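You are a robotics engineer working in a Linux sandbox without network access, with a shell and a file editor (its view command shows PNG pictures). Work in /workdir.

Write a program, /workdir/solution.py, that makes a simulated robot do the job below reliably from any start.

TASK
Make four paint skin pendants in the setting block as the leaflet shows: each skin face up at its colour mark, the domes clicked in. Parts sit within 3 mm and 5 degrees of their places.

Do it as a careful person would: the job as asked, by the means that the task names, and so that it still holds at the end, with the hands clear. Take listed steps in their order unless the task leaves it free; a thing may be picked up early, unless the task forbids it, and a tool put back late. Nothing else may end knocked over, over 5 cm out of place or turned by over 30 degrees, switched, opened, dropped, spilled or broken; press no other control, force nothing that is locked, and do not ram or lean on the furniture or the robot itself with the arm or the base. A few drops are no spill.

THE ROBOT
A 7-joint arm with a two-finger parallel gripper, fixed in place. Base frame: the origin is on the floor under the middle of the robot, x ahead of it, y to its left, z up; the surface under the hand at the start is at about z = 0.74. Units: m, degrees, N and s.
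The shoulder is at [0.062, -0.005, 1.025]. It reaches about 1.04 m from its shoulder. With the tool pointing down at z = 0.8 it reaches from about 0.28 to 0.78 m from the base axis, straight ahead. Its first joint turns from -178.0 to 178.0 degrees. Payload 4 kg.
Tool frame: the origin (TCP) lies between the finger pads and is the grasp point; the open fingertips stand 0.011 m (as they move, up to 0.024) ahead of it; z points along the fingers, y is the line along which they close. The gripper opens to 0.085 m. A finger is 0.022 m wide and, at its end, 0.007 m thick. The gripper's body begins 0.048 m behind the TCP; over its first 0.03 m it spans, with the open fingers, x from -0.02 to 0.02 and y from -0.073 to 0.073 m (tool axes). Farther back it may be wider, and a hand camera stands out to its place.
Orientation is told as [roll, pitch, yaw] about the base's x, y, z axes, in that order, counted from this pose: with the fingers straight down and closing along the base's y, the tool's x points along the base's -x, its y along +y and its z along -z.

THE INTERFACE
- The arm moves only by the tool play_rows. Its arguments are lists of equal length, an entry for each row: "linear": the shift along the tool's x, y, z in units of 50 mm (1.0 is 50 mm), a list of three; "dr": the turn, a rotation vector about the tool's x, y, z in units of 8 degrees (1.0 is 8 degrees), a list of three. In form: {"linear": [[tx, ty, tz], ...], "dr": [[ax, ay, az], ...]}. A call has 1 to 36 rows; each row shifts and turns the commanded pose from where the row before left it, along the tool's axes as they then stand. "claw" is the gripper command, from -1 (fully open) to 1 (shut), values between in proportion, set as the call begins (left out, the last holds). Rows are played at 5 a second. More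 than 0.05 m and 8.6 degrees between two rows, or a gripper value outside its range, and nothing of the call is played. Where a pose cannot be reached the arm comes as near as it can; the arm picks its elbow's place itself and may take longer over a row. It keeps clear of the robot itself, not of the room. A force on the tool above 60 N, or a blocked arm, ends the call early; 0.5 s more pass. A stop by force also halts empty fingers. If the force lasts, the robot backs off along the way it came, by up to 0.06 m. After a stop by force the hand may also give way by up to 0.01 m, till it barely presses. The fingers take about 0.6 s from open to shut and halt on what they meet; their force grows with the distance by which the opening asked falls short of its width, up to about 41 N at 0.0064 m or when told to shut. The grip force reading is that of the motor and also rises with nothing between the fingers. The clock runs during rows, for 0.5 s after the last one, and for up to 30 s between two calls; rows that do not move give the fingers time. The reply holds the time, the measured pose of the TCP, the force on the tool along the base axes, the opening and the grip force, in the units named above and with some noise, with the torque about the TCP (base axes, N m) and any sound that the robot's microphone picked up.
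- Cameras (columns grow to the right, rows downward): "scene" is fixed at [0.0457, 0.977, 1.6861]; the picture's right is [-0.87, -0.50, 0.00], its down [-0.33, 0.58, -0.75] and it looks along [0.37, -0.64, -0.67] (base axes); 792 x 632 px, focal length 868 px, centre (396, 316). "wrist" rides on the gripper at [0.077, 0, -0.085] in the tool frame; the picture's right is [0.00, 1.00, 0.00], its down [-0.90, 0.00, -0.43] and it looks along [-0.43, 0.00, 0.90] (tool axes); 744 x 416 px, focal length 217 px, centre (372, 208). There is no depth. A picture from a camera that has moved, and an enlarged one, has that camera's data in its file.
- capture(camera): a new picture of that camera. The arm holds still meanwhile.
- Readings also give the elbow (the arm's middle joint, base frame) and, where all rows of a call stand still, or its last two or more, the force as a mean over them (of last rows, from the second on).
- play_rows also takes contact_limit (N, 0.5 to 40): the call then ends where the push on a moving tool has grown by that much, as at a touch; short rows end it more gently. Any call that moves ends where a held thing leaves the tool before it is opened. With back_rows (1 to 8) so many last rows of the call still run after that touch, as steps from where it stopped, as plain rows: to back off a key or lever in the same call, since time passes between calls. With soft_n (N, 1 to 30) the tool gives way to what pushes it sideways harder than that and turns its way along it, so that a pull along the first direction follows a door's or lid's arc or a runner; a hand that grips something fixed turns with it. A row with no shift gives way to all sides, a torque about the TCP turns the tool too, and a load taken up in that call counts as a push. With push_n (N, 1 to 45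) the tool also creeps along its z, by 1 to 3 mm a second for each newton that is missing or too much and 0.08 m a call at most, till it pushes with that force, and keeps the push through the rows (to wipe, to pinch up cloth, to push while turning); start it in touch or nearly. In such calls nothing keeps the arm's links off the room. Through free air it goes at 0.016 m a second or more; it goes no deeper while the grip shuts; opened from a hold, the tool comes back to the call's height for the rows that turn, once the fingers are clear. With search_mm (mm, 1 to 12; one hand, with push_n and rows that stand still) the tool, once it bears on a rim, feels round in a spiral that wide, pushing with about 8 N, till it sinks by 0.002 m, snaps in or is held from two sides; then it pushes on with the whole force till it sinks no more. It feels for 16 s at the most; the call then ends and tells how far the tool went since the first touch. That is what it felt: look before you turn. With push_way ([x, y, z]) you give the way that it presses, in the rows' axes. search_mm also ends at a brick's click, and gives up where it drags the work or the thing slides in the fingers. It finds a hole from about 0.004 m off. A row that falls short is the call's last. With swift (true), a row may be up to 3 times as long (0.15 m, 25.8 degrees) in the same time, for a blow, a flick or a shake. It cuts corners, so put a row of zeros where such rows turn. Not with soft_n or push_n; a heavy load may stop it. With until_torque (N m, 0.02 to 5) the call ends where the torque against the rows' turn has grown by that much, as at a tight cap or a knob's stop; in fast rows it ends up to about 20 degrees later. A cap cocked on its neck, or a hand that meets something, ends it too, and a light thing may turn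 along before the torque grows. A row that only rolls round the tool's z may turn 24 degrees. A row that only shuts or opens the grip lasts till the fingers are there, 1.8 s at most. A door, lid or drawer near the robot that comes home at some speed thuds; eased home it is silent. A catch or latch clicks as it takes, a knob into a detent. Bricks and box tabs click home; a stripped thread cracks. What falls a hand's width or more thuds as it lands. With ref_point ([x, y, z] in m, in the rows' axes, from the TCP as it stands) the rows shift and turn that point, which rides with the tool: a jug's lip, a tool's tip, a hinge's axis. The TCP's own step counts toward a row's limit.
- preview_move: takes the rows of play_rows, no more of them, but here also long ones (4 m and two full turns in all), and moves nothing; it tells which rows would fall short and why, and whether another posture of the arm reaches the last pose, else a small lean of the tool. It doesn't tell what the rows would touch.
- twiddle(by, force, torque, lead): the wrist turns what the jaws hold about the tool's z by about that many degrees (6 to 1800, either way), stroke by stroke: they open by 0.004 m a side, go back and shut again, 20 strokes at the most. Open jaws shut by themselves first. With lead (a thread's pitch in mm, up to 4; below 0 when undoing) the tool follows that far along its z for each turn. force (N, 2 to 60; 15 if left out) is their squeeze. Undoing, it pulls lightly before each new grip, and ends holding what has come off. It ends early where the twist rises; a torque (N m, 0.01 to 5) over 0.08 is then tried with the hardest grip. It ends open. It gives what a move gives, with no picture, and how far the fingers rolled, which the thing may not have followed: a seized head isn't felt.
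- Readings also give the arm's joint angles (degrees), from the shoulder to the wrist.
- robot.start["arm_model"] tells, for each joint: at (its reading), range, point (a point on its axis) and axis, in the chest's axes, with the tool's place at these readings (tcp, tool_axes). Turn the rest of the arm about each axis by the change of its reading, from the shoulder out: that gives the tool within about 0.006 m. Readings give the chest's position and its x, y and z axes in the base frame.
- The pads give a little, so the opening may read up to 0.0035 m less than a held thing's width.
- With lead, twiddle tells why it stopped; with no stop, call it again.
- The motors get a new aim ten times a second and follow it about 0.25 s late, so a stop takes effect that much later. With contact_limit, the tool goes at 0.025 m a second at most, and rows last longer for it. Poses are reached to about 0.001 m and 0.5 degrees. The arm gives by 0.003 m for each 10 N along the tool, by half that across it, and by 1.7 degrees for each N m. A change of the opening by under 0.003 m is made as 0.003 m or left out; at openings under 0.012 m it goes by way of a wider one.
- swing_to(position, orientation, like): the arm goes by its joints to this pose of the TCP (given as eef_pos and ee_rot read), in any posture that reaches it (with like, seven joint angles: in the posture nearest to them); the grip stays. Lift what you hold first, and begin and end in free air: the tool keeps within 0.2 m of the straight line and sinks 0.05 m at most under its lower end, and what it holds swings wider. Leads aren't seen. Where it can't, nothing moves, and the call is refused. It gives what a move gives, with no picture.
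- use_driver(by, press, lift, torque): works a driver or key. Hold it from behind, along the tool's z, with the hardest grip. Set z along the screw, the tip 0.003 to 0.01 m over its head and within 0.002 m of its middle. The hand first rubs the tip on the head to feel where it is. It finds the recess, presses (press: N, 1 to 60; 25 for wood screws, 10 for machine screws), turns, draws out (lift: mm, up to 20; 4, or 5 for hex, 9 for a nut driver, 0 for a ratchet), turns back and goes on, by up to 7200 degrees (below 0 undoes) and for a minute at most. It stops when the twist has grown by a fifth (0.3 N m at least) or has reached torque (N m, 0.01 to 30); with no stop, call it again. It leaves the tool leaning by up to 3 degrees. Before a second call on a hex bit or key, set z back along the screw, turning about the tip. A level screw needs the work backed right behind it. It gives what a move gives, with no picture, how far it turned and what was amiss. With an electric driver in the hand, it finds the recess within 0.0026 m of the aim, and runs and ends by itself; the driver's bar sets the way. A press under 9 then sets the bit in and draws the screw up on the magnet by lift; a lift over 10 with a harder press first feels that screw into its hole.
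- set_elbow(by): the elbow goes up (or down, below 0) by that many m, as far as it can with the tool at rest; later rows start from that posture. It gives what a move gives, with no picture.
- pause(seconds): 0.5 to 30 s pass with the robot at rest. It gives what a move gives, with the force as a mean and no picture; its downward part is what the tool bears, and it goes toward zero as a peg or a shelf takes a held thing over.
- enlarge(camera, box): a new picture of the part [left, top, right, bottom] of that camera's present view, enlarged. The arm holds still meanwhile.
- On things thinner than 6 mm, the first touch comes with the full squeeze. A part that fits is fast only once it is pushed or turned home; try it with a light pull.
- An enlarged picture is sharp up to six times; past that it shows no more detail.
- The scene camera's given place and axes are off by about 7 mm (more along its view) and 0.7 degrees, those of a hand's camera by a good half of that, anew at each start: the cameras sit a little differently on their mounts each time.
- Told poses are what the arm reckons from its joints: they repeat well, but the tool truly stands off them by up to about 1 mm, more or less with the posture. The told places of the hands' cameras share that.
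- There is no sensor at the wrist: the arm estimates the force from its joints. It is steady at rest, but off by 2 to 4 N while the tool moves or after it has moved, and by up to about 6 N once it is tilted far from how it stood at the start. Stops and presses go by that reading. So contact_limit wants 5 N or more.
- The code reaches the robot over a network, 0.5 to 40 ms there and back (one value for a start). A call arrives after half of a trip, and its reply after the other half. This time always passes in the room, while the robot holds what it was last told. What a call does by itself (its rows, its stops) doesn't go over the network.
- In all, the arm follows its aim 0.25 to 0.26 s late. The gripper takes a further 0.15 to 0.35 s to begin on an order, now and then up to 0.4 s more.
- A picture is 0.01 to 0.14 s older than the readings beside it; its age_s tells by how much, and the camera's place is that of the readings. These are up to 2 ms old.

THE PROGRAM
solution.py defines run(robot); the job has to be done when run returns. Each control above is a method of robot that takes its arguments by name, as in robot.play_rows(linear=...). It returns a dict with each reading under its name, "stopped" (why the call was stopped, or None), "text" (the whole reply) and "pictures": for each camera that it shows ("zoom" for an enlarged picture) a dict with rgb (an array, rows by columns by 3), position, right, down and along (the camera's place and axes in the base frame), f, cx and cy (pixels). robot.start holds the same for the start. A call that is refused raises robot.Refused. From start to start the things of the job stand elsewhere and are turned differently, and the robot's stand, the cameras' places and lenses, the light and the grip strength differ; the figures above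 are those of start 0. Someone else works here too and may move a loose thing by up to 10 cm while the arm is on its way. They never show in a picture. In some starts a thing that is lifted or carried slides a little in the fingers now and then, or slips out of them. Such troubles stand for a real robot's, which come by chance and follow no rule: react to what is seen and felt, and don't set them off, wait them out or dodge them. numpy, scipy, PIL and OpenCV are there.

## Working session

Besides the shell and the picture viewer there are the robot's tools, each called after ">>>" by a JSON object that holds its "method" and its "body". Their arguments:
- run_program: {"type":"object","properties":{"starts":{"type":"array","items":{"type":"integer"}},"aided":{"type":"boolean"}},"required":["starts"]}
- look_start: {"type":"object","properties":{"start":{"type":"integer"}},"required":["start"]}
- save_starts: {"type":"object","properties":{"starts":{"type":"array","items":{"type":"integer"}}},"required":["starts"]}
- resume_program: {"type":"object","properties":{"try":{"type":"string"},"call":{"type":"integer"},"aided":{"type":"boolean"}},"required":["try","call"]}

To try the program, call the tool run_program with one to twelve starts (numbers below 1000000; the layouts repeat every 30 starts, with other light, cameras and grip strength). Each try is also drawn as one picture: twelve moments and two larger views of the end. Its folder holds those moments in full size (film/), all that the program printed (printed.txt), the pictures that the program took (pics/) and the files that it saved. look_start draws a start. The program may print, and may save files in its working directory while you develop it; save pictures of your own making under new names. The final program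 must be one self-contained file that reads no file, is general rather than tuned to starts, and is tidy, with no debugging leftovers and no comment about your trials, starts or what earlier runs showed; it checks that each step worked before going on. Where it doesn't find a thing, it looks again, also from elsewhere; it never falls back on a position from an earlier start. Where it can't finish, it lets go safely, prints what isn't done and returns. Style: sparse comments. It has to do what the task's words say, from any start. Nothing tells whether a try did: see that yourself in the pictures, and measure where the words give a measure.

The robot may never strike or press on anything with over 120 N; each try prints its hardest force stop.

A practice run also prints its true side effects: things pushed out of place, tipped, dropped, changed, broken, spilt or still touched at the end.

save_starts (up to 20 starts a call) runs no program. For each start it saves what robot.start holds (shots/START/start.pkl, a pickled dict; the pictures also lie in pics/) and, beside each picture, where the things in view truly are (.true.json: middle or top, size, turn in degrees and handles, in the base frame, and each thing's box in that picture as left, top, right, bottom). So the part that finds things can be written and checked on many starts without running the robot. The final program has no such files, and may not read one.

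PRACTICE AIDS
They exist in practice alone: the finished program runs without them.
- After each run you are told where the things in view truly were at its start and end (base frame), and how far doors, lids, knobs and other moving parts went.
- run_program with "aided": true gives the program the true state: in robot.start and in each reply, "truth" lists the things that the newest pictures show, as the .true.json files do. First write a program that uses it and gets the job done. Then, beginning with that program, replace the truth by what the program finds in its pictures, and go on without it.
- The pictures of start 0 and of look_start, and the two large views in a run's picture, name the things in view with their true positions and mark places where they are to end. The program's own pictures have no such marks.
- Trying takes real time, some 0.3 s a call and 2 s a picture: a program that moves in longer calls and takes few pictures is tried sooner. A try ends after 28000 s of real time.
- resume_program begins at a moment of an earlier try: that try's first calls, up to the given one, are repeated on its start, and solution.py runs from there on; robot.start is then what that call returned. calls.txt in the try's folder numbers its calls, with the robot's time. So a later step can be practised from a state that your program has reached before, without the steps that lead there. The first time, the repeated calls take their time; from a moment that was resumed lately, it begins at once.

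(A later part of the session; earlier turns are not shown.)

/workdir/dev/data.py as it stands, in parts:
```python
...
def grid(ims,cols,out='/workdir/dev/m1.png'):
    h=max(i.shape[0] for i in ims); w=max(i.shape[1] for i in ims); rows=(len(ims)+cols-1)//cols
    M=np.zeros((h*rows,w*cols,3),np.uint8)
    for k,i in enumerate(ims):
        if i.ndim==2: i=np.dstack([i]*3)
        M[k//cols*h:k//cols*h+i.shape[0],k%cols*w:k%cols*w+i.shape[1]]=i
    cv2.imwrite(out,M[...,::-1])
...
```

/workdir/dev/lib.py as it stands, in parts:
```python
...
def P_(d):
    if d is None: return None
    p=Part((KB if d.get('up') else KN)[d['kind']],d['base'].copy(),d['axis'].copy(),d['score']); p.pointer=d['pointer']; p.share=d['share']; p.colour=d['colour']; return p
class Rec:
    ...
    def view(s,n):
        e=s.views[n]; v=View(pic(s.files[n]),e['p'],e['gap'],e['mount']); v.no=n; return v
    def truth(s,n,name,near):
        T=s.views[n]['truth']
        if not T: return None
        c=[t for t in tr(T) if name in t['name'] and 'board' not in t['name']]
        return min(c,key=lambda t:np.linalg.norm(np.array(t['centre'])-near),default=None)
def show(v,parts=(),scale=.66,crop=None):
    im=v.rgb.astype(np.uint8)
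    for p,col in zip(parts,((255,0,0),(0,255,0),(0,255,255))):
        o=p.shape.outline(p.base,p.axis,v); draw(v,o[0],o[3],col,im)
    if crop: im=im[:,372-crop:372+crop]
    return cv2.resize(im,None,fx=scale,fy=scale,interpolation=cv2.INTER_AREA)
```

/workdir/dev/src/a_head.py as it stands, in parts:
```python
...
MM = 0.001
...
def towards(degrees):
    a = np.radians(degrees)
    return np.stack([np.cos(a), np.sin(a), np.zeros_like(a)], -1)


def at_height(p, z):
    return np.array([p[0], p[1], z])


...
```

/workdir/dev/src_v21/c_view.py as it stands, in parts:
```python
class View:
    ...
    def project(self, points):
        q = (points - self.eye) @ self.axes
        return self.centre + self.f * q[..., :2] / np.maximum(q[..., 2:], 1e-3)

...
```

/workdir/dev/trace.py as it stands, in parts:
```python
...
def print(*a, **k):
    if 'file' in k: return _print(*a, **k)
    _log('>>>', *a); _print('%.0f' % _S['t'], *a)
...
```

>>> {"method": "run_program", "body": {"starts": [85,86,89,90,91,92,93,94,95,96,97,98], "aided": true}}

```text
start 85: the program ran to its end; ended at 846 s after 741 calls; force stops 0; side effects: none; picture: runs/027_start85/film.png
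truly, at the start (base frame, m): setting block middle [0.54, 0.25, 0.753], turned -66.0 degrees; pendant tray middle [0.534, 0.426, 0.754], turned -173.0 degrees; pink paint skin disc middle [0.565, 0.052, 0.76], turned -86.0 degrees; pendant tray middle [0.623, 0.603, 0.754], turned -31.0 degrees; blue paint skin disc middle [0.505, -0.015, 0.76], turned -86.0 degrees; pendant tray middle [0.625, 0.453, 0.754], turned 70.0 degrees; orange paint skin disc middle [0.57, -0.01, 0.76], turned -86.0 degrees; pendant tray middle [0.546, 0.527, 0.754], turned 4.0 degrees; green paint skin disc middle [0.5, 0.047, 0.76], turned -86.0 degrees; clear dome middle [0.509, -0.077, 0.755], turned -86.0 degrees; clear dome middle [0.514, -0.138, 0.755], turned -86.0 degrees; clear dome middle [0.622, -0.069, 0.753], turned -177.0 degrees; clear dome middle [0.574, -0.158, 0.755], turned -169.0 degrees; paint skin board middle [0.542, -0.04, 0.749], turned -86.0 degrees
truly, at the end (base frame, m): setting block middle [0.541, 0.251, 0.753], turned -66.0 degrees; pendant tray middle [0.518, 0.335, 0.769], turned -66.0 degrees; pendant tray middle [0.588, 0.176, 0.769], turned -66.0 degrees; pendant tray middle [0.541, 0.282, 0.769], turned -66.0 degrees; pendant tray middle [0.565, 0.23, 0.769], turned -66.0 degrees; clear dome middle [0.514, 0.334, 0.776], turned -55.0 degrees; clear dome middle [0.561, 0.228, 0.776], turned -47.0 degrees; clear dome middle [0.537, 0.28, 0.776], turned -120.0 degrees; clear dome middle [0.584, 0.174, 0.776], turned -130.0 degrees; paint skin board middle [0.542, -0.04, 0.749], turned -86.0 degrees; pendant leaflet middle [0.815, 0.198, 0.873], turned -87.0 degrees; pendant tray board middle [0.573, 0.504, 0.744], turned -85.0 degrees
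284 Pendant 2, tray: the tray sits askew.
399 Pendant 4, tray: a tray slipped from the fingers.
846 end, 741 calls, real 603 s

start 86: the program ran to its end; ended at 893 s after 729 calls; force stops 0; side effects: none; picture: runs/027_start86/film.png
truly, at the start (base frame, m): setting block middle [0.408, -0.461, 0.753], turned 140.0 degrees; pendant tray middle [0.557, -0.206, 0.754], turned 34.0 degrees; pink paint skin disc middle [0.311, -0.581, 0.76], turned -130.0 degrees; pendant tray middle [0.701, -0.247, 0.752], turned -75.0 degrees; blue paint skin disc middle [0.221, -0.587, 0.76], turned -130.0 degrees; pendant tray middle [0.624, -0.29, 0.754], turned -94.0 degrees; orange paint skin disc middle [0.271, -0.629, 0.76], turned -130.0 degrees; pendant tray middle [0.596, -0.149, 0.752], turned 18.0 degrees; green paint skin disc middle [0.262, -0.539, 0.76], turned -130.0 degrees; clear dome middle [0.134, -0.625, 0.754], turned -77.0 degrees; clear dome middle [0.118, -0.705, 0.754], turned -6.0 degrees; clear dome middle [0.195, -0.663, 0.755], turned -62.0 degrees; clear dome middle [0.167, -0.748, 0.753], turned 143.0 degrees; paint skin board middle [0.23, -0.631, 0.749], turned -130.0 degrees
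truly, at the end (base frame, m): setting block middle [0.408, -0.461, 0.753], turned 140.0 degrees; pendant tray middle [0.423, -0.491, 0.769], turned 139.0 degrees; pendant tray middle [0.334, -0.415, 0.769], turned 139.0 degrees; pendant tray middle [0.468, -0.527, 0.769], turned 139.0 degrees; pendant tray middle [0.379, -0.453, 0.769], turned 139.0 degrees; clear dome middle [0.425, -0.487, 0.776], turned 16.0 degrees; clear dome middle [0.381, -0.45, 0.776], turned -53.0 degrees; clear dome middle [0.47, -0.524, 0.776], turned -118.0 degrees; clear dome middle [0.337, -0.412, 0.776], turned 79.0 degrees; paint skin board middle [0.23, -0.631, 0.749], turned -130.0 degrees; pendant tray board middle [0.594, -0.268, 0.744], turned -124.0 degrees; pendant leaflet middle [0.646, -0.595, 0.873], turned -141.0 degrees
252 Pendant 2, tray: a tray slipped from the fingers.
893 end, 729 calls, real 626 s

start 89: the program ran to its end; ended at 813 s after 694 calls; force stops 0; side effects: none; picture: runs/027_start89/film.png
truly, at the start (base frame, m): setting block middle [0.62, 0.146, 0.753], turned 82.0 degrees; pendant tray middle [0.617, 0.348, 0.754], turned -78.0 degrees; pink paint skin disc middle [0.687, -0.043, 0.76], turned -90.0 degrees; pendant tray middle [0.601, 0.424, 0.754], turned -78.0 degrees; blue paint skin disc middle [0.622, -0.105, 0.76], turned -90.0 degrees; pendant tray middle [0.641, 0.504, 0.751], turned 46.0 degrees; orange paint skin disc middle [0.687, -0.105, 0.76], turned -90.0 degrees; pendant tray middle [0.714, 0.397, 0.754], turned -169.0 degrees; green paint skin disc middle [0.622, -0.043, 0.76], turned -90.0 degrees; clear dome middle [0.622, -0.168, 0.755], turned -90.0 degrees; clear dome middle [0.651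, -0.219, 0.755], turned -117.0 degrees; clear dome middle [0.687, -0.168, 0.755], turned -90.0 degrees; clear dome middle [0.728, -0.225, 0.755], turned -130.0 degrees; pendant tray board middle [0.645, 0.4, 0.744], turned -78.0 degrees; pendant leaflet middle [0.892, 0.213, 0.873], turned -78.0 degrees
truly, at the end (base frame, m): setting block middle [0.62, 0.146, 0.753], turned 82.0 degrees; pendant tray middle [0.596, 0.063, 0.769], turned 82.0 degrees; pendant tray middle [0.605, 0.12, 0.769], turned 82.0 degrees; pendant tray middle [0.621, 0.235, 0.769], turned 82.0 degrees; pendant tray middle [0.613, 0.176, 0.769], turned 82.0 degrees; clear dome middle [0.6, 0.062, 0.776], turned -83.0 degrees; clear dome middle [0.617, 0.176, 0.776], turned -103.0 degrees; clear dome middle [0.609, 0.119, 0.776], turned -84.0 degrees; clear dome middle [0.626, 0.234, 0.776], turned -124.0 degrees; paint skin board middle [0.657, -0.133, 0.749], turned -90.0 degrees; pendant tray board middle [0.645, 0.4, 0.744], turned -78.0 degrees; pendant leaflet middle [0.892, 0.213, 0.873], turned -78.0 degrees
813 end, 694 calls, real 612 s

start 90: the program ran to its end; ended at 2418 s after 1942 calls; force stops 0; side effects: pd dome1 on the floor; picture: runs/027_start90/film.png
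truly, at the start (base frame, m): setting block middle [0.618, 0.243, 0.753], turned -179.0 degrees; pendant tray middle [0.531, 0.358, 0.752], turned -64.0 degrees; pink paint skin disc middle [0.626, 0.014, 0.76], turned -87.0 degrees; pendant tray middle [0.672, 0.351, 0.754], turned 156.0 degrees; blue paint skin disc middle [0.564, -0.051, 0.76], turned -87.0 degrees; pendant tray middle [0.658, 0.441, 0.754], turned -149.0 degrees; orange paint skin disc middle [0.629, -0.048, 0.76], turned -87.0 degrees; pendant tray middle [0.614, 0.533, 0.751], turned -108.0 degrees; green paint skin disc middle [0.561, 0.011, 0.76], turned -87.0 degrees; clear dome middle [0.567, -0.114, 0.755], turned -87.0 degrees; clear dome middle [0.593, -0.209, 0.753], turned 169.0 degrees; clear dome middle [0.632, -0.111, 0.755], turned -87.0 degrees; clear dome middle [0.682, -0.127, 0.753], turned 104.0 degrees; pendant tray board middle [0.608, 0.429, 0.744], turned -89.0 degrees; paint skin board middle [0.6, -0.078, 0.749], turned -87.0 degrees; pendant leaflet middle [0.877, 0.133, 0.873], turned -91.0 degrees
truly, at the end (base frame, m): setting block middle [0.619, 0.244, 0.753], turned -179.0 degrees; pendant tray middle [0.707, 0.233, 0.769], turned -179.0 degrees; pendant tray middle [0.649, 0.232, 0.769], turned -179.0 degrees; pendant tray middle [0.59, 0.23, 0.769], turned -179.0 degrees; pendant tray middle [0.532, 0.229, 0.769], turned -179.0 degrees; green paint skin disc middle [0.533, 0.233, 0.768], turned 4.0 degrees; clear dome middle [0.649, 0.237, 0.776], turned 70.0 degrees; clear dome middle [0.707, 0.238, 0.776], turned 12.0 degrees; clear dome middle [0.59, 0.233, 0.776], turned -144.0 degrees; pendant tray board middle [0.608, 0.429, 0.744], turned -89.0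 degrees; paint skin board middle [0.6, -0.078, 0.749], turned -87.0 degrees; pendant leaflet middle [0.877, 0.133, 0.873], turned -91.0 degrees
199 Pendant 1, tray: a tray slipped from the fingers.
686 Pendant 2, dome: a dome slipped from the fingers.
791 Pendant 3, dome: a dome slipped from the fingers.
876 Pendant 3, click: the dome did not click.
904 Pendant 3, click: the dome did not click.
933 Pendant 3, click: the dome did not click.
961 Pendant 3, click: the dome did not click.
990 Pendant 3, click: the dome did not click.
1019 Pendant 3, click: the dome did not click.
1048 Pendant 3, click: the dome did not click.
1077 Pendant 3, click: the dome did not click.
1105 Pendant 3, click: the dome did not click.
1134 Pendant 3, click: the dome did not click.
1152 Pendant 4, dome: a dome slipped from the fingers.
1456 Pendant 4, dome: no dome is to be found.
1940 Pendant 4, dome: no dome is to be found.
2396 Pendant 4, dome: no dome is to be found.
2418 Not done: pendant 3 lacks click, last look
2418 Not done: pendant 4 lacks dome, click, last look
2418 end, 1942 calls, real 1287 s

start 91: the program ran to its end; ended at 793 s after 684 calls; force stops 0; side effects: none; picture: runs/027_start91/film.png
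truly, at the start (base frame, m): setting block middle [0.611, 0.188, 0.753], turned -98.0 degrees; pendant tray middle [0.638, 0.367, 0.751], turned -174.0 degrees; pink paint skin disc middle [0.587, 0.007, 0.76], turned -90.0 degrees; pendant tray middle [0.555, 0.494, 0.754], turned -78.0 degrees; blue paint skin disc middle [0.522, -0.055, 0.76], turned -90.0 degrees; pendant tray middle [0.626, 0.546, 0.752], turned 126.0 degrees; orange paint skin disc middle [0.587, -0.055, 0.76], turned -90.0 degrees; pendant tray middle [0.537, 0.427, 0.754], turned 76.0 degrees; green paint skin disc middle [0.522, 0.007, 0.76], turned -90.0 degrees; clear dome middle [0.487, -0.118, 0.755], turned 18.0 degrees; clear dome middle [0.485, -0.202, 0.755], turned 102.0 degrees; clear dome middle [0.587, -0.118, 0.755], turned -90.0 degrees; clear dome middle [0.622, -0.165, 0.755], turned -179.0 degrees; pendant tray board middle [0.557, 0.447, 0.744], turned -90.0 degrees
truly, at the end (base frame, m): setting block middle [0.611, 0.188, 0.753], turned -98.0 degrees; pendant tray middle [0.637, 0.273, 0.769], turned -99.0 degrees; pendant tray middle [0.62, 0.158, 0.769], turned -98.0 degrees; pendant tray middle [0.612, 0.1, 0.769], turned -99.0 degrees; pendant tray middle [0.629, 0.215, 0.769], turned -99.0 degrees; green paint skin disc middle [0.609, 0.1, 0.768], turned -100.0 degrees; clear dome middle [0.625, 0.216, 0.776], turned 25.0 degrees; clear dome middle [0.608, 0.101, 0.776], turned 116.0 degrees; clear dome middle [0.633, 0.274, 0.776], turned -83.0 degrees; clear dome middle [0.616, 0.159, 0.776], turned -173.0 degrees; paint skin board middle [0.557, -0.083, 0.749], turned -90.0 degrees; pendant leaflet middle [0.848, 0.176, 0.873], turned -95.0 degrees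; pendant tray board middle [0.557, 0.447, 0.744], turned -90.0 degrees
793 end, 684 calls, real 600 s

start 92: the program ran to its end; ended at 945 s after 756 calls; force stops 0; side effects: none; picture: runs/027_start92/film.png
truly, at the start (base frame, m): setting block middle [0.637, 0.199, 0.753], turned 109.0 degrees; pendant tray middle [0.605, 0.549, 0.754], turned -167.0 degrees; pink paint skin disc middle [0.62, 0.01, 0.76], turned -89.0 degrees; pendant tray middle [0.595, 0.459, 0.754], turned 30.0 degrees; blue paint skin disc middle [0.556, -0.054, 0.76], turned -89.0 degrees; pendant tray middle [0.67, 0.477, 0.754], turned -149.0 degrees; orange paint skin disc middle [0.621, -0.052, 0.76], turned -89.0 degrees; pendant tray middle [0.596, 0.38, 0.754], turned -63.0 degrees; green paint skin disc middle [0.555, 0.008, 0.76], turned -89.0 degrees; clear dome middle [0.57, -0.104, 0.755], turned -177.0 degrees; clear dome middle [0.559, -0.178, 0.755], turned -89.0 degrees; clear dome middle [0.623, -0.115, 0.755], turned -89.0 degrees; clear dome middle [0.677, -0.186, 0.752], turned 133.0 degrees; pendant tray board middle [0.623, 0.459, 0.744], turned -85.0 degrees
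truly, at the end (base frame, m): setting block middle [0.637, 0.199, 0.753], turned 109.0 degrees; pendant tray middle [0.598, 0.279, 0.769], turned 108.0 degrees; pendant tray middle [0.636, 0.167, 0.769], turned 109.0 degrees; pendant tray middle [0.617, 0.223, 0.769], turned 108.0 degrees; pendant tray middle [0.654, 0.113, 0.769], turned 109.0 degrees; clear dome middle [0.64, 0.169, 0.776], turned -151.0 degrees; clear dome middle [0.621, 0.225, 0.776], turned 136.0 degrees; clear dome middle [0.658, 0.115, 0.776], turned -61.0 degrees; clear dome middle [0.602, 0.28, 0.776], turned -172.0 degrees; paint skin board middle [0.592, -0.081, 0.749], turned -89.0 degrees; pendant tray board middle [0.623, 0.459, 0.744], turned -85.0 degrees; pendant leaflet middle [0.901, 0.199, 0.873], turned -93.0 degrees
249 Pendant 2, tray: a tray slipped from the fingers.
743 Pendant 3, dome: a dome slipped from the fingers.
762 Pendant 3, dome: a dome is no longer where it was.
945 end, 756 calls, real 667 s

start 93: the program ran to its end; ended at 832 s after 689 calls; force stops 0; side effects: none; picture: runs/027_start93/film.png
truly, at the start (base frame, m): setting block middle [0.552, 0.174, 0.753], turned 7.0 degrees; pendant tray middle [0.494, 0.422, 0.754], turned -28.0 degrees; pink paint skin disc middle [0.587, 0.007, 0.76], turned -90.0 degrees; pendant tray middle [0.602, 0.551, 0.751], turned -16.0 degrees; blue paint skin disc middle [0.522, -0.055, 0.76], turned -90.0 degrees; pendant tray middle [0.634, 0.364, 0.752], turned -144.0 degrees; orange paint skin disc middle [0.587, -0.055, 0.76], turned -90.0 degrees; pendant tray middle [0.562, 0.471, 0.754], turned -82.0 degrees; green paint skin disc middle [0.522, 0.007, 0.76], turned -90.0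 degrees; clear dome middle [0.496, -0.12, 0.755], turned 23.0 degrees; clear dome middle [0.522, -0.199, 0.755], turned 119.0 degrees; clear dome middle [0.566, -0.114, 0.755], turned -177.0 degrees; clear dome middle [0.615, -0.215, 0.753], turned -177.0 degrees; pendant tray board middle [0.557, 0.447, 0.744], turned -90.0 degrees
truly, at the end (base frame, m): setting block middle [0.552, 0.174, 0.753], turned 7.0 degrees; pendant tray middle [0.522, 0.183, 0.769], turned 8.0 degrees; pendant tray middle [0.637, 0.198, 0.769], turned 8.0 degrees; pendant tray middle [0.464, 0.175, 0.769], turned 8.0 degrees; pendant tray middle [0.58, 0.19, 0.769], turned 8.0 degrees; clear dome middle [0.465, 0.17, 0.776], turned 136.0 degrees; clear dome middle [0.58, 0.186, 0.776], turned -120.0 degrees; clear dome middle [0.523, 0.178, 0.776], turned -64.0 degrees; clear dome middle [0.638, 0.194, 0.776], turned 180.0 degrees; paint skin board middle [0.557, -0.083, 0.749], turned -90.0 degrees; pendant tray board middle [0.557, 0.447, 0.744], turned -90.0 degrees; pendant leaflet middle [0.844, 0.261, 0.873], turned -87.0 degrees
223 Pendant 1, tray: a tray is no longer where it was.
832 end, 689 calls, real 603 s

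start 94: the program ran to its end; ended at 766 s after 672 calls; force stops 0; side effects: none; picture: runs/027_start94/film.png
truly, at the start (base frame, m): setting block middle [0.571, 0.148, 0.753], turned -38.0 degrees; pendant tray middle [0.513, 0.374, 0.754], turned -176.0 degrees; pink paint skin disc middle [0.571, -0.04, 0.76], turned -88.0 degrees; pendant tray middle [0.556, 0.477, 0.754], turned 89.0 degrees; blue paint skin disc middle [0.508, -0.105, 0.76], turned -88.0 degrees; pendant tray middle [0.595, 0.336, 0.754], turned -94.0 degrees; orange paint skin disc middle [0.573, -0.102, 0.76], turned -88.0 degrees; pendant tray middle [0.621, 0.481, 0.752], turned 13.0 degrees; green paint skin disc middle [0.506, -0.043, 0.76], turned -88.0 degrees; clear dome middle [0.544, -0.177, 0.755], turned 68.0 degrees; clear dome middle [0.486, -0.265, 0.753], turned 179.0 degrees; clear dome middle [0.603, -0.182, 0.755], turned -7.0 degrees; clear dome middle [0.6, -0.234, 0.755], turned -37.0 degrees; pendant tray board middle [0.565, 0.383, 0.744], turned -94.0 degrees; pendant leaflet middle [0.818, 0.105, 0.873], turned -92.0 degrees
truly, at the end (base frame, m): setting block middle [0.571, 0.149, 0.753], turned -38.0 degrees; pendant tray middle [0.557, 0.176, 0.769], turned -38.0 degrees; pendant tray middle [0.603, 0.14, 0.769], turned -38.0 degrees; pendant tray middle [0.512, 0.213, 0.769], turned -38.0 degrees; pendant tray middle [0.648, 0.104, 0.769], turned -38.0 degrees; green paint skin disc middle [0.647, 0.101, 0.768], turned -26.0 degrees; clear dome middle [0.509, 0.209, 0.776], turned 142.0 degrees; clear dome middle [0.646, 0.101, 0.776], turned -71.0 degrees; clear dome middle [0.554, 0.173, 0.776], turned 59.0 degrees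; clear dome middle [0.6, 0.136, 0.776], turned 36.0 degrees; paint skin board middle [0.544, -0.131, 0.749], turned -88.0 degrees; pendant tray board middle [0.565, 0.383, 0.744], turned -94.0 degrees; pendant leaflet middle [0.818, 0.105, 0.873], turned -92.0 degrees
335 Pendant 4, tray: a tray is no longer where it was.
766 end, 672 calls, real 590 s

start 95: the program ran to its end; ended at 769 s after 655 calls; force stops 0; side effects: none; picture: runs/027_start95/film.png
truly, at the start (base frame, m): setting block middle [0.508, 0.217, 0.753], turned 14.0 degrees; pendant tray middle [0.504, 0.348, 0.752], turned -18.0 degrees; pink paint skin disc middle [0.579, 0.023, 0.76], turned -84.0 degrees; pendant tray middle [0.592, 0.465, 0.754], turned 45.0 degrees; blue paint skin disc middle [0.52, -0.045, 0.76], turned -84.0 degrees; pendant tray middle [0.5, 0.543, 0.754], turned -56.0 degrees; orange paint skin disc middle [0.585, -0.039, 0.76], turned -84.0 degrees; pendant tray middle [0.609, 0.378, 0.754], turned -123.0 degrees; green paint skin disc middle [0.514, 0.017, 0.76], turned -84.0 degrees; clear dome middle [0.545, -0.121, 0.755], turned 92.0 degrees; clear dome middle [0.499, -0.181, 0.755], turned -88.0 degrees; clear dome middle [0.632, -0.028, 0.753], turned 8.0 degrees; clear dome middle [0.613, -0.173, 0.755], turned -149.0 degrees; paint skin board middle [0.558, -0.069, 0.749], turned -84.0 degrees; pair of blue shorts middle [0.833, -0.233, 0.773], its own corners (two of the hem, then the upper outer ends) [[0.879, -0.244, 0.741], [0.87, -0.114, 0.741], [0.766, -0.115, 0.746], [0.74, -0.263, 0.742]], the middle of its top edge [0.813, -0.158, 0.741], 18% lying open
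truly, at the end (base frame, m): setting block middle [0.508, 0.217, 0.753], turned 14.0 degrees; pendant tray middle [0.421, 0.208, 0.769], turned 14.0 degrees; pendant tray middle [0.534, 0.237, 0.769], turned 14.0 degrees; pendant tray middle [0.59, 0.25, 0.769], turned 15.0 degrees; pendant tray middle [0.478, 0.222, 0.769], turned 14.0 degrees; green paint skin disc middle [0.592, 0.246, 0.768], turned 23.0 degrees; clear dome middle [0.479, 0.218, 0.776], turned -150.0 degrees; clear dome middle [0.591, 0.246, 0.776], turned 39.0 degrees; clear dome middle [0.422, 0.204, 0.776], turned 12.0 degrees; clear dome middle [0.535, 0.233, 0.776], turned -67.0 degrees; paint skin board middle [0.558, -0.069, 0.749], turned -84.0 degrees; pendant tray board middle [0.557, 0.447, 0.744], turned -90.0 degrees; pendant leaflet middle [0.785, 0.253, 0.873], turned -95.0 degrees
769 end, 655 calls, real 556 s

start 96: the program ran to its end; ended at 771 s after 670 calls; force stops 0; side effects: none; picture: runs/027_start96/film.png
truly, at the start (base frame, m): setting block middle [0.563, 0.217, 0.753], turned -36.0 degrees; pendant tray middle [0.472, 0.538, 0.75], turned 134.0 degrees; pink paint skin disc middle [0.587, 0.007, 0.76], turned -90.0 degrees; pendant tray middle [0.487, 0.472, 0.754], turned 85.0 degrees; blue paint skin disc middle [0.522, -0.055, 0.76], turned -90.0 degrees; pendant tray middle [0.62, 0.398, 0.754], turned -38.0 degrees; orange paint skin disc middle [0.587, -0.055, 0.76], turned -90.0 degrees; pendant tray middle [0.557, 0.503, 0.754], turned -67.0 degrees; green paint skin disc middle [0.522, 0.007, 0.76], turned -90.0 degrees; clear dome middle [0.478, -0.115, 0.753], turned -170.0 degrees; clear dome middle [0.501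, -0.197, 0.755], turned 148.0 degrees; clear dome middle [0.637, -0.063, 0.752], turned 35.0 degrees; clear dome middle [0.57, -0.207, 0.755], turned -27.0 degrees; paint skin board middle [0.557, -0.083, 0.749], turned -90.0 degrees; pendant leaflet middle [0.833, 0.186, 0.873], turned -92.0 degrees; pendant tray board middle [0.557, 0.447, 0.744], turned -90.0 degrees
truly, at the end (base frame, m): setting block middle [0.563, 0.217, 0.753], turned -36.0 degrees; pendant tray middle [0.641, 0.177, 0.769], turned -35.0 degrees; pendant tray middle [0.548, 0.244, 0.769], turned -36.0 degrees; pendant tray middle [0.501, 0.278, 0.769], turned -36.0 degrees; pendant tray middle [0.594, 0.211, 0.769], turned -35.0 degrees; clear dome middle [0.498, 0.275, 0.776], turned -46.0 degrees; clear dome middle [0.592, 0.207, 0.776], turned -136.0 degrees; clear dome middle [0.545, 0.241, 0.776], turned 156.0 degrees; clear dome middle [0.639, 0.173, 0.776], turned 50.0 degrees; pendant tray board middle [0.557, 0.447, 0.744], turned -90.0 degrees; paint skin board middle [0.557, -0.083, 0.749], turned -90.0 degrees; pendant leaflet middle [0.833, 0.186, 0.873], turned -92.0 degrees
771 end, 670 calls, real 558 s

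start 97: the program ran to its end; ended at 789 s after 693 calls; force stops 0; side effects: none; picture: runs/027_start97/film.png
truly, at the start (base frame, m): setting block middle [0.578, 0.09, 0.753], turned -104.0 degrees; pendant tray middle [0.482, 0.275, 0.753], turned -64.0 degrees; pink paint skin disc middle [0.587, -0.093, 0.76], turned -90.0 degrees; pendant tray middle [0.62, 0.263, 0.754], turned 76.0 degrees; blue paint skin disc middle [0.522, -0.155, 0.76], turned -90.0 degrees; pendant tray middle [0.598, 0.359, 0.754], turned -111.0 degrees; orange paint skin disc middle [0.587, -0.155, 0.76], turned -90.0 degrees; pendant tray middle [0.634, 0.425, 0.752], turned -138.0 degrees; green paint skin disc middle [0.522, -0.093, 0.76], turned -90.0 degrees; clear dome middle [0.54, -0.245, 0.755], turned -169.0 degrees; clear dome middle [0.478, -0.278, 0.753], turned -84.0 degrees; clear dome middle [0.587, -0.218, 0.755], turned -90.0 degrees; clear dome middle [0.587, -0.279, 0.755], turned -90.0 degrees; pendant tray board middle [0.557, 0.347, 0.744], turned -90.0 degrees; pendant leaflet middle [0.812, 0.091, 0.873], turned -89.0 degrees
truly, at the end (base frame, m): setting block middle [0.578, 0.09, 0.753], turned -104.0 degrees; pendant tray middle [0.612, 0.172, 0.769], turned -105.0 degrees; pendant tray middle [0.598, 0.115, 0.769], turned -104.0 degrees; pendant tray middle [0.583, 0.06, 0.769], turned -104.0 degrees; pendant tray middle [0.57, 0.004, 0.769], turned -104.0 degrees; clear dome middle [0.594, 0.116, 0.776], turned -153.0 degrees; clear dome middle [0.565, 0.005, 0.776], turned -82.0 degrees; clear dome middle [0.608, 0.173, 0.776], turned -81.0 degrees; clear dome middle [0.578, 0.061, 0.776], turned -74.0 degrees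; pendant leaflet middle [0.812, 0.091, 0.873], turned -89.0 degrees; paint skin board middle [0.557, -0.183, 0.749], turned -90.0 degrees; pendant tray board middle [0.557, 0.347, 0.744], turned -90.0 degrees
418 Pendant 4, tray: the tray sits askew.
789 end, 693 calls, real 581 s

start 98: the program ran to its end; ended at 804 s after 705 calls; force stops 0; side effects: none; picture: runs/027_start98/film.png
truly, at the start (base frame, m): setting block middle [0.593, 0.198, 0.753], turned -64.0 degrees; pendant tray middle [0.529, 0.371, 0.752], turned -111.0 degrees; pink paint skin disc middle [0.614, 0.005, 0.76], turned -84.0 degrees; pendant tray middle [0.564, 0.499, 0.754], turned 77.0 degrees; blue paint skin disc middle [0.557, -0.064, 0.76], turned -84.0 degrees; pendant tray middle [0.608, 0.387, 0.754], turned -43.0 degrees; orange paint skin disc middle [0.621, -0.057, 0.76], turned -84.0 degrees; pendant tray middle [0.692, 0.489, 0.75], turned -70.0 degrees; green paint skin disc middle [0.55, -0.002, 0.76], turned -84.0 degrees; clear dome middle [0.563, -0.127, 0.755], turned -84.0 degrees; clear dome middle [0.629, -0.216, 0.753], turned -171.0 degrees; clear dome middle [0.665, -0.127, 0.755], turned -149.0 degrees; clear dome middle [0.682, -0.178, 0.753], turned 86.0 degrees; paint skin board middle [0.594, -0.088, 0.749], turned -84.0 degrees
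truly, at the end (base frame, m): setting block middle [0.594, 0.198, 0.753], turned -64.0 degrees; pendant tray middle [0.568, 0.282, 0.769], turned -64.0 degrees; pendant tray middle [0.617, 0.177, 0.769], turned -64.0 degrees; pendant tray middle [0.593, 0.23, 0.769], turned -64.0 degrees; pendant tray middle [0.643, 0.124, 0.769], turned -65.0 degrees; clear dome middle [0.564, 0.28, 0.776], turned -43.0 degrees; clear dome middle [0.64, 0.122, 0.776], turned -136.0 degrees; clear dome middle [0.589, 0.228, 0.776], turned -124.0 degrees; clear dome middle [0.614, 0.175, 0.776], turned 144.0 degrees; paint skin board middle [0.594, -0.088, 0.749], turned -84.0 degrees; pendant tray board middle [0.607, 0.447, 0.744], turned -90.0 degrees; pendant leaflet middle [0.883, 0.196, 0.873], turned -104.0 degrees
804 end, 705 calls, real 569 s
```

```bash
cd /workdir/dev; python summ.py 027 | grep -v "did not click" | cut -c1-200; awk -v A=625 -v B=790 '{n=substr($2,2)+0; if(n>=A&&n<=B) print}' ../runs/027_start90/trace.txt | grep -v "  check_held" | cut -c1-190
```

```text
027_start85 picks 16 aside 3 ident 15 (0 none) min id 0.48 0.86 pick 0.55 0.88 bring 0.69 0.87 rev 0.71 0.76 loop 173.8 snaps 4 err 1.7 retouch [] askew 1 noblock 0
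    moved {} leaflet clear 39 @575 fence err -2 mm 0 deg [' 12 spots, boards [[146.0, 190.0], [150.0, 256.0]]']
    J [ -36.   11.  -51.   13.  -15.   10. -136.] [ 50.  80.  16. 123.  47.  96. 104.]
     #295 swung tray 0.51/0.70 d[ 0.8 -0.  -0.2] t0
      284.4 #244 >>> Pendant 2, tray: the tray sits askew.
      398.8 #337 >>> Pendant 4, tray: a tray slipped from the fingers.
027_start86 picks 16 aside 3 ident 16 (0 none) min id 0.51 0.90 pick 0.64 0.87 bring 0.74 0.57 rev 0.71 0.81 loop 0.8 snaps 4 err 1.5 retouch [] askew 0 noblock 0
    moved {} leaflet clear 30 @177 fence err -2 mm 0 deg [' 12 spots, boards [[190.0, 148.0], [250.0, 146.0]]']
    J [-127.   13.  -50.   25.  -20.   13. -104.] [ -8.  71.  36. 113.  47.  90. 111.]
     #281 swung tray 0.29/0.61 d[ 1.1  0.2 -0.7] t3
      252.4 #214 >>> Pendant 2, tray: a tray slipped from the fingers.
027_start89 picks 14 aside 2 ident 15 (1 none) min id 0.50 0.94 pick 0.64 0.91 bring 0.63 0.58 rev 0.69 0.81 loop 0.6 snaps 4 err 2.4 retouch ['#489x2', '#565x3'] askew 0 noblock 0
    moved {} leaflet clear 33 @252 fence err -2 mm -0 deg [' 13 spots, boards [[144.0, 190.0], [146.0, 250.0]]']
    J [ -22.   13.  -40.   25.  -26.   30. -123.] [ 53.  73.  27. 105.  36.  90. 131.]
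027_start90 picks 18 aside 3 ident 43 (25 none) min id 0.48 0.66 pick 0.56 0.74 bring 0.71 0.88 rev 0.71 0.80 loop 0.9 snaps 2 err 2.6 retouch [] askew 0 noblock 0
    moved {} leaflet clear 27 @1455 fence err -4 mm 0 deg [' 14 spots, boards [[144.0, 192.0], [148.0, 254.0]]', ' 4 spots, boards [[144.0, 192.0], [148.0, 254.0]]', ' 4 spots, boards [[144.0, 192.0],
    J [ -50.    0.  -32.   20.  -32.   23. -136.] [ 76.  74.  54. 132.  22.  95.  67.]
     #482 swung skin 0.50/0.71 d[-0.4  0.   0.6] t2
     #699 swung dome 0.37/0.61 d[-1.8  0.2  1.6] t1
      199.4 #176 >>> Pendant 1, tray: a tray slipped from the fingers.
      686.2 #578 >>> Pendant 2, dome: a dome slipped from the fingers.
      790.6 #659 >>> Pendant 3, dome: a dome slipped from the fingers.
     1151.7 #995 >>> Pendant 4, dome: a dome slipped from the fingers.
     1156.3 #997    !  ['heard: thud, thud'] [460.7  -3.3 924.6] [0.5, -0.8, 1.5] 0.0853
     1455.9 #1242 >>> Pendant 4, dome: no dome is to be found.
     1940.1 #1590 >>> Pendant 4, dome: no dome is to be found.
     2395.7 #1917 >>> Pendant 4, dome: no dome is to be found.
     2418.4 #1942 >>> Not done: pendant 3 lacks click, last look
     2418.4 #1942 >>> Not done: pendant 4 lacks dome, click, last look
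027_start91 picks 14 aside 2 ident 14 (0 none) min id 0.46 0.82 pick 0.56 0.88 bring 0.67 0.87 rev 0.71 0.78 loop 0.4 snaps 4 err 1.9 retouch ['#389x2'] askew 0 noblock 0
    moved {} leaflet clear 40 @513 fence err -3 mm 1 deg [' 12 spots, boards [[142.0, 186.0], [146.0, 254.0]]']
    J [ -25.   13.  -31.   22.  -30.   27. -110.] [ 77.  76.  31. 123.  30.  91. 109.]
     #378 swung skin 0.42/0.58 d[ 0.4 -0.   0.1] t1
027_start92 picks 18 aside 3 ident 18 (0 none) min id 0.51 0.92 pick 0.38 0.50 bring 0.68 0.53 rev 0.72 0.82 loop 0.5 snaps 4 err 1.5 retouch [] askew 0 noblock 0
    moved {} leaflet clear 73 @163 fence err -4 mm 1 deg [' 12 spots, boards [[146.0, 190.0], [146.0, 252.0]]']
    J [ -26.   14.  -35.   24.  -25.   32. -135.] [ 54.  73.  27. 114.  32.  90. 138.]
     #459 swung skin 0.44/0.67 d[-0.5 -0.   1.4] t2
     #689 swung dome 0.29/0.62 d[ 0.4 -0.   0.7] t3
      248.7 #202 >>> Pendant 2, tray: a tray slipped from the fingers.
      742.6 #587 >>> Pendant 3, dome: a dome slipped from the fingers.
      761.7 #604 >>> Pendant 3, dome: a dome is no longer where it was.
027_start93 picks 15 aside 2 ident 15 (0 none) min id 0.51 0.78 pick 0.08 0.08 bring 0.71 0.91 rev 0.69 0.83 loop 1.5 snaps 4 err 1.6 retouch [] askew 0 noblock 0
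    moved {} leaflet clear 44 @164 fence err -2 mm 0 deg [' 12 spots, boards [[190.0, 146.0], [252.0, 148.0]]']
    J [-30.  13. -17.  23. -40.  33. -87.] [ 59.  73.  33. 124.   7.  94.  82.]
      222.9 #187 >>> Pendant 1, tray: a tray is no longer where it was.
027_start94 picks 14 aside 1 ident 14 (0 none) min id 0.49 0.83 pick 0.09 0.23 bring 0.73 0.86 rev 0.71 0.80 loop 0.6 snaps 4 err 1.5 retouch ['#376x2', '#445x2'] askew 0 noblock 0
    moved {} leaflet clear 27 @333 fence err -2 mm 0 deg [' 12 spots, boards [[188.0, 146.0], [152.0, 256.0]]']
    J [ -44.    8.  -30.   23.  -26.   32. -106.] [ 53.  72.  27. 123.  29.  85. 119.]
      334.9 #286 >>> Pendant 4, tray: a tray is no longer where it was.
027_start95 picks 13 aside 1 ident 13 (0 none) min id 0.37 0.88 pick 0.43 0.91 bring 0.68 0.91 rev 0.69 0.84 loop 1.2 snaps 4 err 2.1 retouch [] askew 0 noblock 0
    moved {} leaflet clear 30 @484 fence err -2 mm 0 deg [' 12 spots, boards [[146.0, 196.0], [148.0, 254.0]]']
    J [ -31.   14.  -33.   25.  -42.   27. -114.] [ 59.  74.  49. 128.  28.  90.  88.]
     #178 swung tray 0.46/0.74 d[-0.7  0.2 -0.3] t1
     #465 sunk dome 0.44/0.74 d[-0.5  0.1  3. ] t0
027_start96 picks 14 aside 2 ident 14 (0 none) min id 0.47 0.93 pick 0.56 0.86 bring 0.64 0.93 rev 0.68 0.85 loop 0.6 snaps 4 err 1.2 retouch [] askew 0 noblock 0
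    moved {} leaflet clear 32 @448 fence err -1 mm 0 deg [' 12 spots, boards [[144.0, 190.0], [144.0, 248.0]]']
    J [-46.  13. -35.  25.  -8.  22. -16.] [ 54.  71.  12. 124.  51.  90. 117.]
027_start97 picks 14 aside 1 ident 14 (1 none) min id 0.52 0.95 pick 0.63 0.76 bring 0.73 0.88 rev 0.71 0.72 loop 0.9 snaps 4 err 2.2 retouch [] askew 1 noblock 0
    moved {} leaflet clear 23 @527 fence err 0 mm 0 deg [' 13 spots, boards [[146.0, 190.0], [152.0, 272.0]]']
    J [-75.  11. -36.  32. -16.  -3. -89.] [ 68.  70.  29. 122.  34.  82. 122.]
      418.4 #353 >>> Pendant 4, tray: the tray sits askew.
027_start98 picks 14 aside 2 ident 14 (0 none) min id 0.51 0.88 pick 0.60 0.86 bring 0.70 0.87 rev 0.71 0.80 loop 0.9 snaps 4 err 1.5 retouch ['#387x2'] askew 0 noblock 0
    moved {} leaflet clear 61 @344 fence err 0 mm 0 deg [' 12 spots, boards [[190.0, 146.0], [148.0, 254.0]]']
    J [-72.   8. -49.  22.  -9.   0. -87.] [ 53.  80.  20. 114.  44.  96. 150.]
 745.9 #628   grip dome [ 678.6 -127.3  746.8] tilt 30.7 sc 0.72 sh 0.93  d [ 0.3 -0.2  0. ] dt 0.0
 752.6 #634 check_held base [-1.9  0.1 27. ] axis [23.2 -0. ] gap 29.9 
 752.6 #634 free_places [ 638.2 -131.2  748.4]
 760.3 #636    ! stopped in row 14:  [ 638.3 -121.8  775. ] [-0.4, -0.5, 2.2] 0.0299
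 760.3 #636 let_go at [ 638.4 -131.   749.5] spin -77 lean 23.9
 773.0 #648 identify [ 638.2 -131.2] -> dome-back [ 637.9 -130.8  748.9] tilt 0.4 sc 0.80 sh 1.00 
 773.0 #648 plan_grip dome lean 0 slant 0 spin -3 h 3.4
 780.2 #652   grip dome [ 638.  -130.8  748.9] tilt 0.0 sc 0.80 sh 1.00  d [ 0.1 -0.1  0. ] dt 0.0
 786.8 #658 check_held base [ 0.2  0.1 26.5] axis [-0.2  0.1] gap 29.9 
 790.6 #659    ! stopped in row 15: the held thing left the tool; the commanded pose is now the measured one  [590.4 177.3 824.8] [-0.4, -2.0, 0.4] 0.0273
 790.6 #659 >>> Pendant 3, dome: a dome slipped from the fingers.
 808.0 #675 identify [574.7 169.3] -> dome-back [574.9 169.  738.9] tilt 6.1 sc 0.64 sh 0.66 
 817.5 #684 identify [588.2 275.8] -> None
 817.5 #684 look_for 2 parts 0 spots
 817.5 #684 take_step =========== 2 [4, 4, 2, 2]
 817.5 #684 plan_grip dome lean 6 slant 0 spin -78 h 3.4
 826.5 #688   grip dome [575.2 170.4 738.8] tilt 5.9 sc 0.72 sh 0.74  d [ 0.3  1.4 -0.1] dt 0.3
 833.2 #694 check_held base [-4.8  0.  26.5] axis [0.  0.3] gap 30.4 
 837.1 #697 see_block True nest 2 [588.8 234.3 764.2] yaw -178.7
 837.1 #698   bring tray [588.7 233.5 764.2] tilt 0.0 sc 0.77 sh 0.93  d [-0.1 -0.7  0. ] dt 0.0
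 837.1 #699 check_held base [-6.6  0.3 28.1] axis [-0.6  0.3] gap 29.9 
 837.1 #699 bring seat [588.7 233.5 770.2]
 844.4 #701    ! stopped in row 24:  [589.2 226.9 797. ] [0.3, -0.1, -0.2] 0.0299
 845.4 #702 let_go at [588.8 233.7 769. ] spin -112 lean 0.6
 847.9 #704 take_step =========== 2 [4, 4, 3, 2]
 854.4 #708    ! stopped in row 14:  [588.7 234.8 806. ] [2.8, 1.7, 2.0] 0.0
 869.4 #723 see_block True nest 2 [588.9 234.2 764.1] yaw -178.8
 875.8 #732   review tray [588.9 233.  763.8] tilt 0.3 sc 0.77 sh 0.80  d [-0.  -1.2 -0.3] dt 0.3
 875.8 #732 review loop 0.3
 875.8 #732 askew None
 875.8 #732 >>> Pendant 3, click: the dome did not click.
 875.8 #732 take_step =========== 2 [4, 4, 3, 2]
 885.4 #736    ! stopped in row 15:  [588.7 234.7 805.7] [0.8, -1.2, 1.7] 0.0
 897.9 #751 see_block True nest 2 [589.1 233.9 764.4] yaw -178.8
 904.3 #760   review tray [589.  232.9 763.8] tilt 0.2 sc 0.76 sh 0.81  d [-0.1 -1.  -0.5] dt 0.2
 904.3 #760 review loop 0.5
 904.3 #760 askew None
 904.3 #760 >>> Pendant 3, click: the dome did not click.
 904.3 #760 take_step =========== 2 [4, 4, 3, 2]
 913.8 #764    ! stopped in row 17:  [589.2 234.4 805.6] [-1.5, -0.1, 0.2] 0.0
 926.2 #779 see_block True nest 2 [588.9 234.2 764.5] yaw -178.8
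 932.6 #788   review tray [589.  233.1 764. ] tilt 0.1 sc 0.77 sh 0.83  d [ 0.1 -1.1 -0.4] dt 0.1
 932.6 #788 review loop 0.3
 932.6 #788 askew None
 932.6 #788 >>> Pendant 3, click: the dome did not click.
 932.6 #788 take_step =========== 2 [4, 4, 3, 2]
```

```bash
cd /workdir/dev; cat > t7.py <<'E'
from lib import *
R=Rec('027_start90')
for n in (669,672,675,688,694,699,726,729,732):
    print(n,R.truth(n,'dome',np.array([.58,.17 if n<700 else .234,.75])))
e=[e for e in R.rec if e['who']=='identify' and e['n']==675][0]; p=P_(e['result'])
ims=[show(R.view(n),[p],.55) for n in (669,672,675)]
for n in (688,694,699):
    e=[e for e in R.rec if e.get('views')==[n]][-1]; ims.append(show(R.view(n),[P_(e['result'])],.55))
ims+=[show(R.view(n),[],.55) for n in (726,729,732)]
grid(ims,3)
E
python t7.py; awk -v A=965 -v B=1030 '{n=substr($2,2)+0; if(n>=A&&n<=B) print}' ../runs/027_start90/trace.txt | grep -v "  check_held" | cut -c1-190
```

```text
669 {'name': 'clear dome', 'centre': [0.575, 0.169, 0.746], 'size': [0.03, 0.03, 0.013], 'yaw': -109.0, 'tilt': 180, 'foot_top_z': [0.74, 0.753]}
672 {'name': 'clear dome', 'centre': [0.575, 0.169, 0.746], 'size': [0.03, 0.03, 0.013], 'yaw': -109.0, 'tilt': 180, 'foot_top_z': [0.74, 0.753]}
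675 {'name': 'clear dome', 'centre': [0.575, 0.169, 0.746], 'size': [0.03, 0.03, 0.013], 'yaw': -109.0, 'tilt': 180, 'foot_top_z': [0.74, 0.753]}
688 {'name': 'clear dome', 'centre': [0.575, 0.169, 0.746], 'size': [0.03, 0.03, 0.013], 'yaw': -109.0, 'tilt': 180, 'foot_top_z': [0.74, 0.753]}
694 {'name': 'clear dome', 'centre': [0.575, 0.17, 0.805], 'size': [0.03, 0.03, 0.013], 'yaw': -109.0, 'tilt': 178, 'foot_top_z': [0.798, 0.812]}
699 {'name': 'clear dome', 'centre': [0.648, 0.236, 0.776], 'size': [0.03, 0.03, 0.013], 'yaw': 70.0, 'tilt': 0, 'foot_top_z': [0.77, 0.782]}
726 {'name': 'clear dome', 'centre': [0.589, 0.232, 0.776], 'size': [0.03, 0.03, 0.013], 'yaw': -144.0, 'tilt': 180, 'foot_top_z': [0.769, 0.782]}
729 {'name': 'clear dome', 'centre': [0.589, 0.232, 0.776], 'size': [0.03, 0.03, 0.013], 'yaw': -144.0, 'tilt': 180, 'foot_top_z': [0.769, 0.782]}
732 {'name': 'clear dome', 'centre': [0.589, 0.232, 0.776], 'size': [0.03, 0.03, 0.013], 'yaw': -144.0, 'tilt': 180, 'foot_top_z': [0.769, 0.782]}
1127.1 #975 see_block True nest 2 [589.7 234.5 764.3] yaw -178.8
1133.5 #984   review tray [590.1 233.4 764.1] tilt 0.4 sc 0.77 sh 0.82  d [ 0.4 -1.1 -0.2] dt 0.4
1133.5 #984 review loop 0.2
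1133.5 #984 askew None
1133.5 #984 >>> Pendant 3, click: the dome did not click.
1133.5 #984 take_step =========== 2 [4, 4, 3, 2]
1133.5 #984 plan_grip dome lean 31 slant 0 spin -61 h 3.4
1141.7 #988   grip dome [ 592.2 -204.7  746.9] tilt 31.6 sc 0.66 sh 0.78  d [ 0.1  1.5 -0.1] dt 0.1
1148.7 #994 check_held base [ 0.1  0.1 26.7] axis [-0.5 -0.5] gap 30.4 
1151.7 #995    ! stopped in row 8: the held thing left the tool; the commanded pose is now the measured one  [559.6  -0.9 825.2] [-0.3, 1.1, -1.7] 0.0273
1151.7 #995 >>> Pendant 4, dome: a dome slipped from the fingers.
1156.3 #997    !  ['heard: thud, thud'] [460.7  -3.3 924.6] [0.5, -0.8, 1.5] 0.0853
1177.5 #1020 look_for 0 parts 0 spots
1177.5 #1020 take_step =========== 3 [4, 4, 3, 2]
```

View /workdir/dev/m1.png

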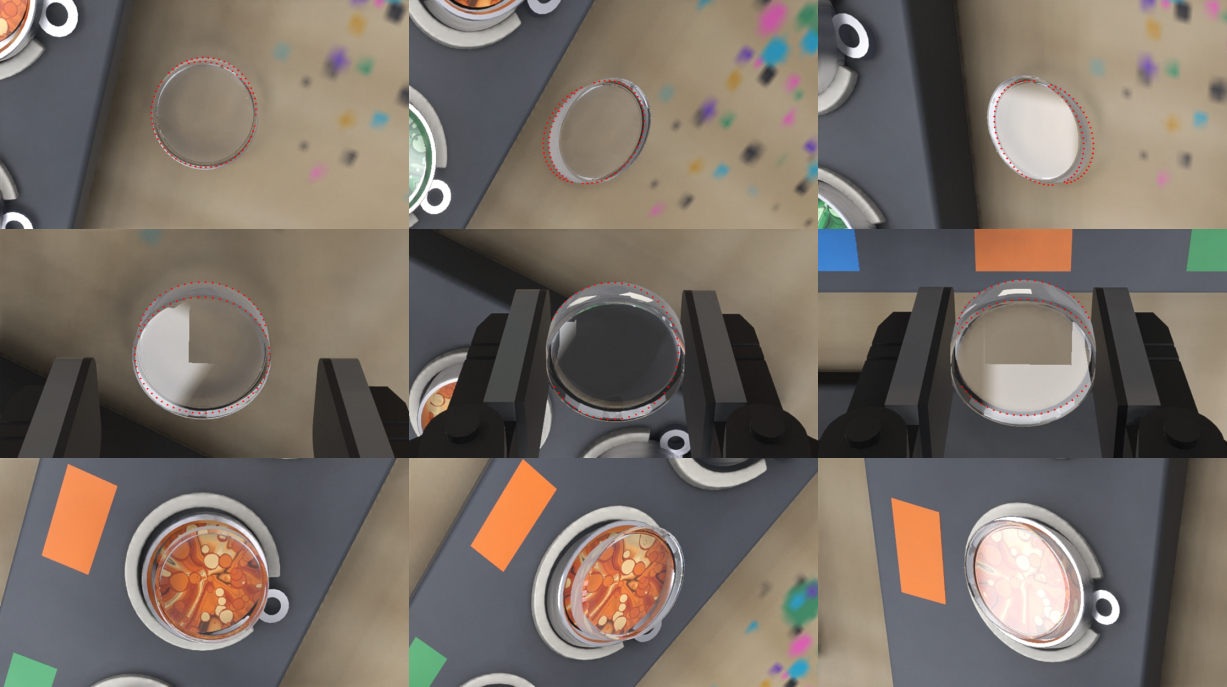

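```bash
cd /workdir/dev; cat > t8.py <<'E'
from lib import *
def rings(v,c,floor,hs,crop=120):
    uv0=v.project(at_height(c,floor+.008)); S=3
    x0,y0=int(uv0[0]-crop),int(uv0[1]-crop)
    im=np.pad(v.rgb,((200,200),(200,200),(0,0)))[y0+200:y0+200+2*crop,x0+200:x0+200+2*crop]
    im=np.clip((im-im.mean())*1.5+120,0,255).astype(np.uint8)
    im=cv2.resize(im,None,fx=S*.6,fy=S*.6,interpolation=cv2.INTER_CUBIC)
    for h,col in hs:
        for p in v.project(at_height(c,floor+h*MM)+15.24*MM*towards(np.arange(0,360,15.))):
            cv2.circle(im,tuple(np.round(((p-(x0,y0))*S*.6-.5)*8).astype(int).tolist()),8,col,-1,cv2.LINE_AA,3)
    return im
hs=[(12.8,(255,0,0)),(3.2,(0,255,0))]
ims=[]
R=Rec('027_start90'); ims+=[rings(R.view(n),np.array([.575,.169,0]),.7400,hs) for n in (669,672,675)]
R=Rec('024_start79'); e=[e for e in R.rec if e['who']=='sample'][0]; print(e['truth'],e['result']['base']); ims+=[rings(R.view(n),e['result']['base'],.7487,hs) for n in e['views']]
grid(ims,3)
E
python t8.py
```

```text
{'name': 'clear dome', 'centre': [0.624, -0.189, 0.755], 'size': [0.03, 0.03, 0.013], 'yaw': 110.0, 'tilt': 180, 'foot_top_z': [0.749, 0.762]} [ 0.62 -0.19  0.75]
```

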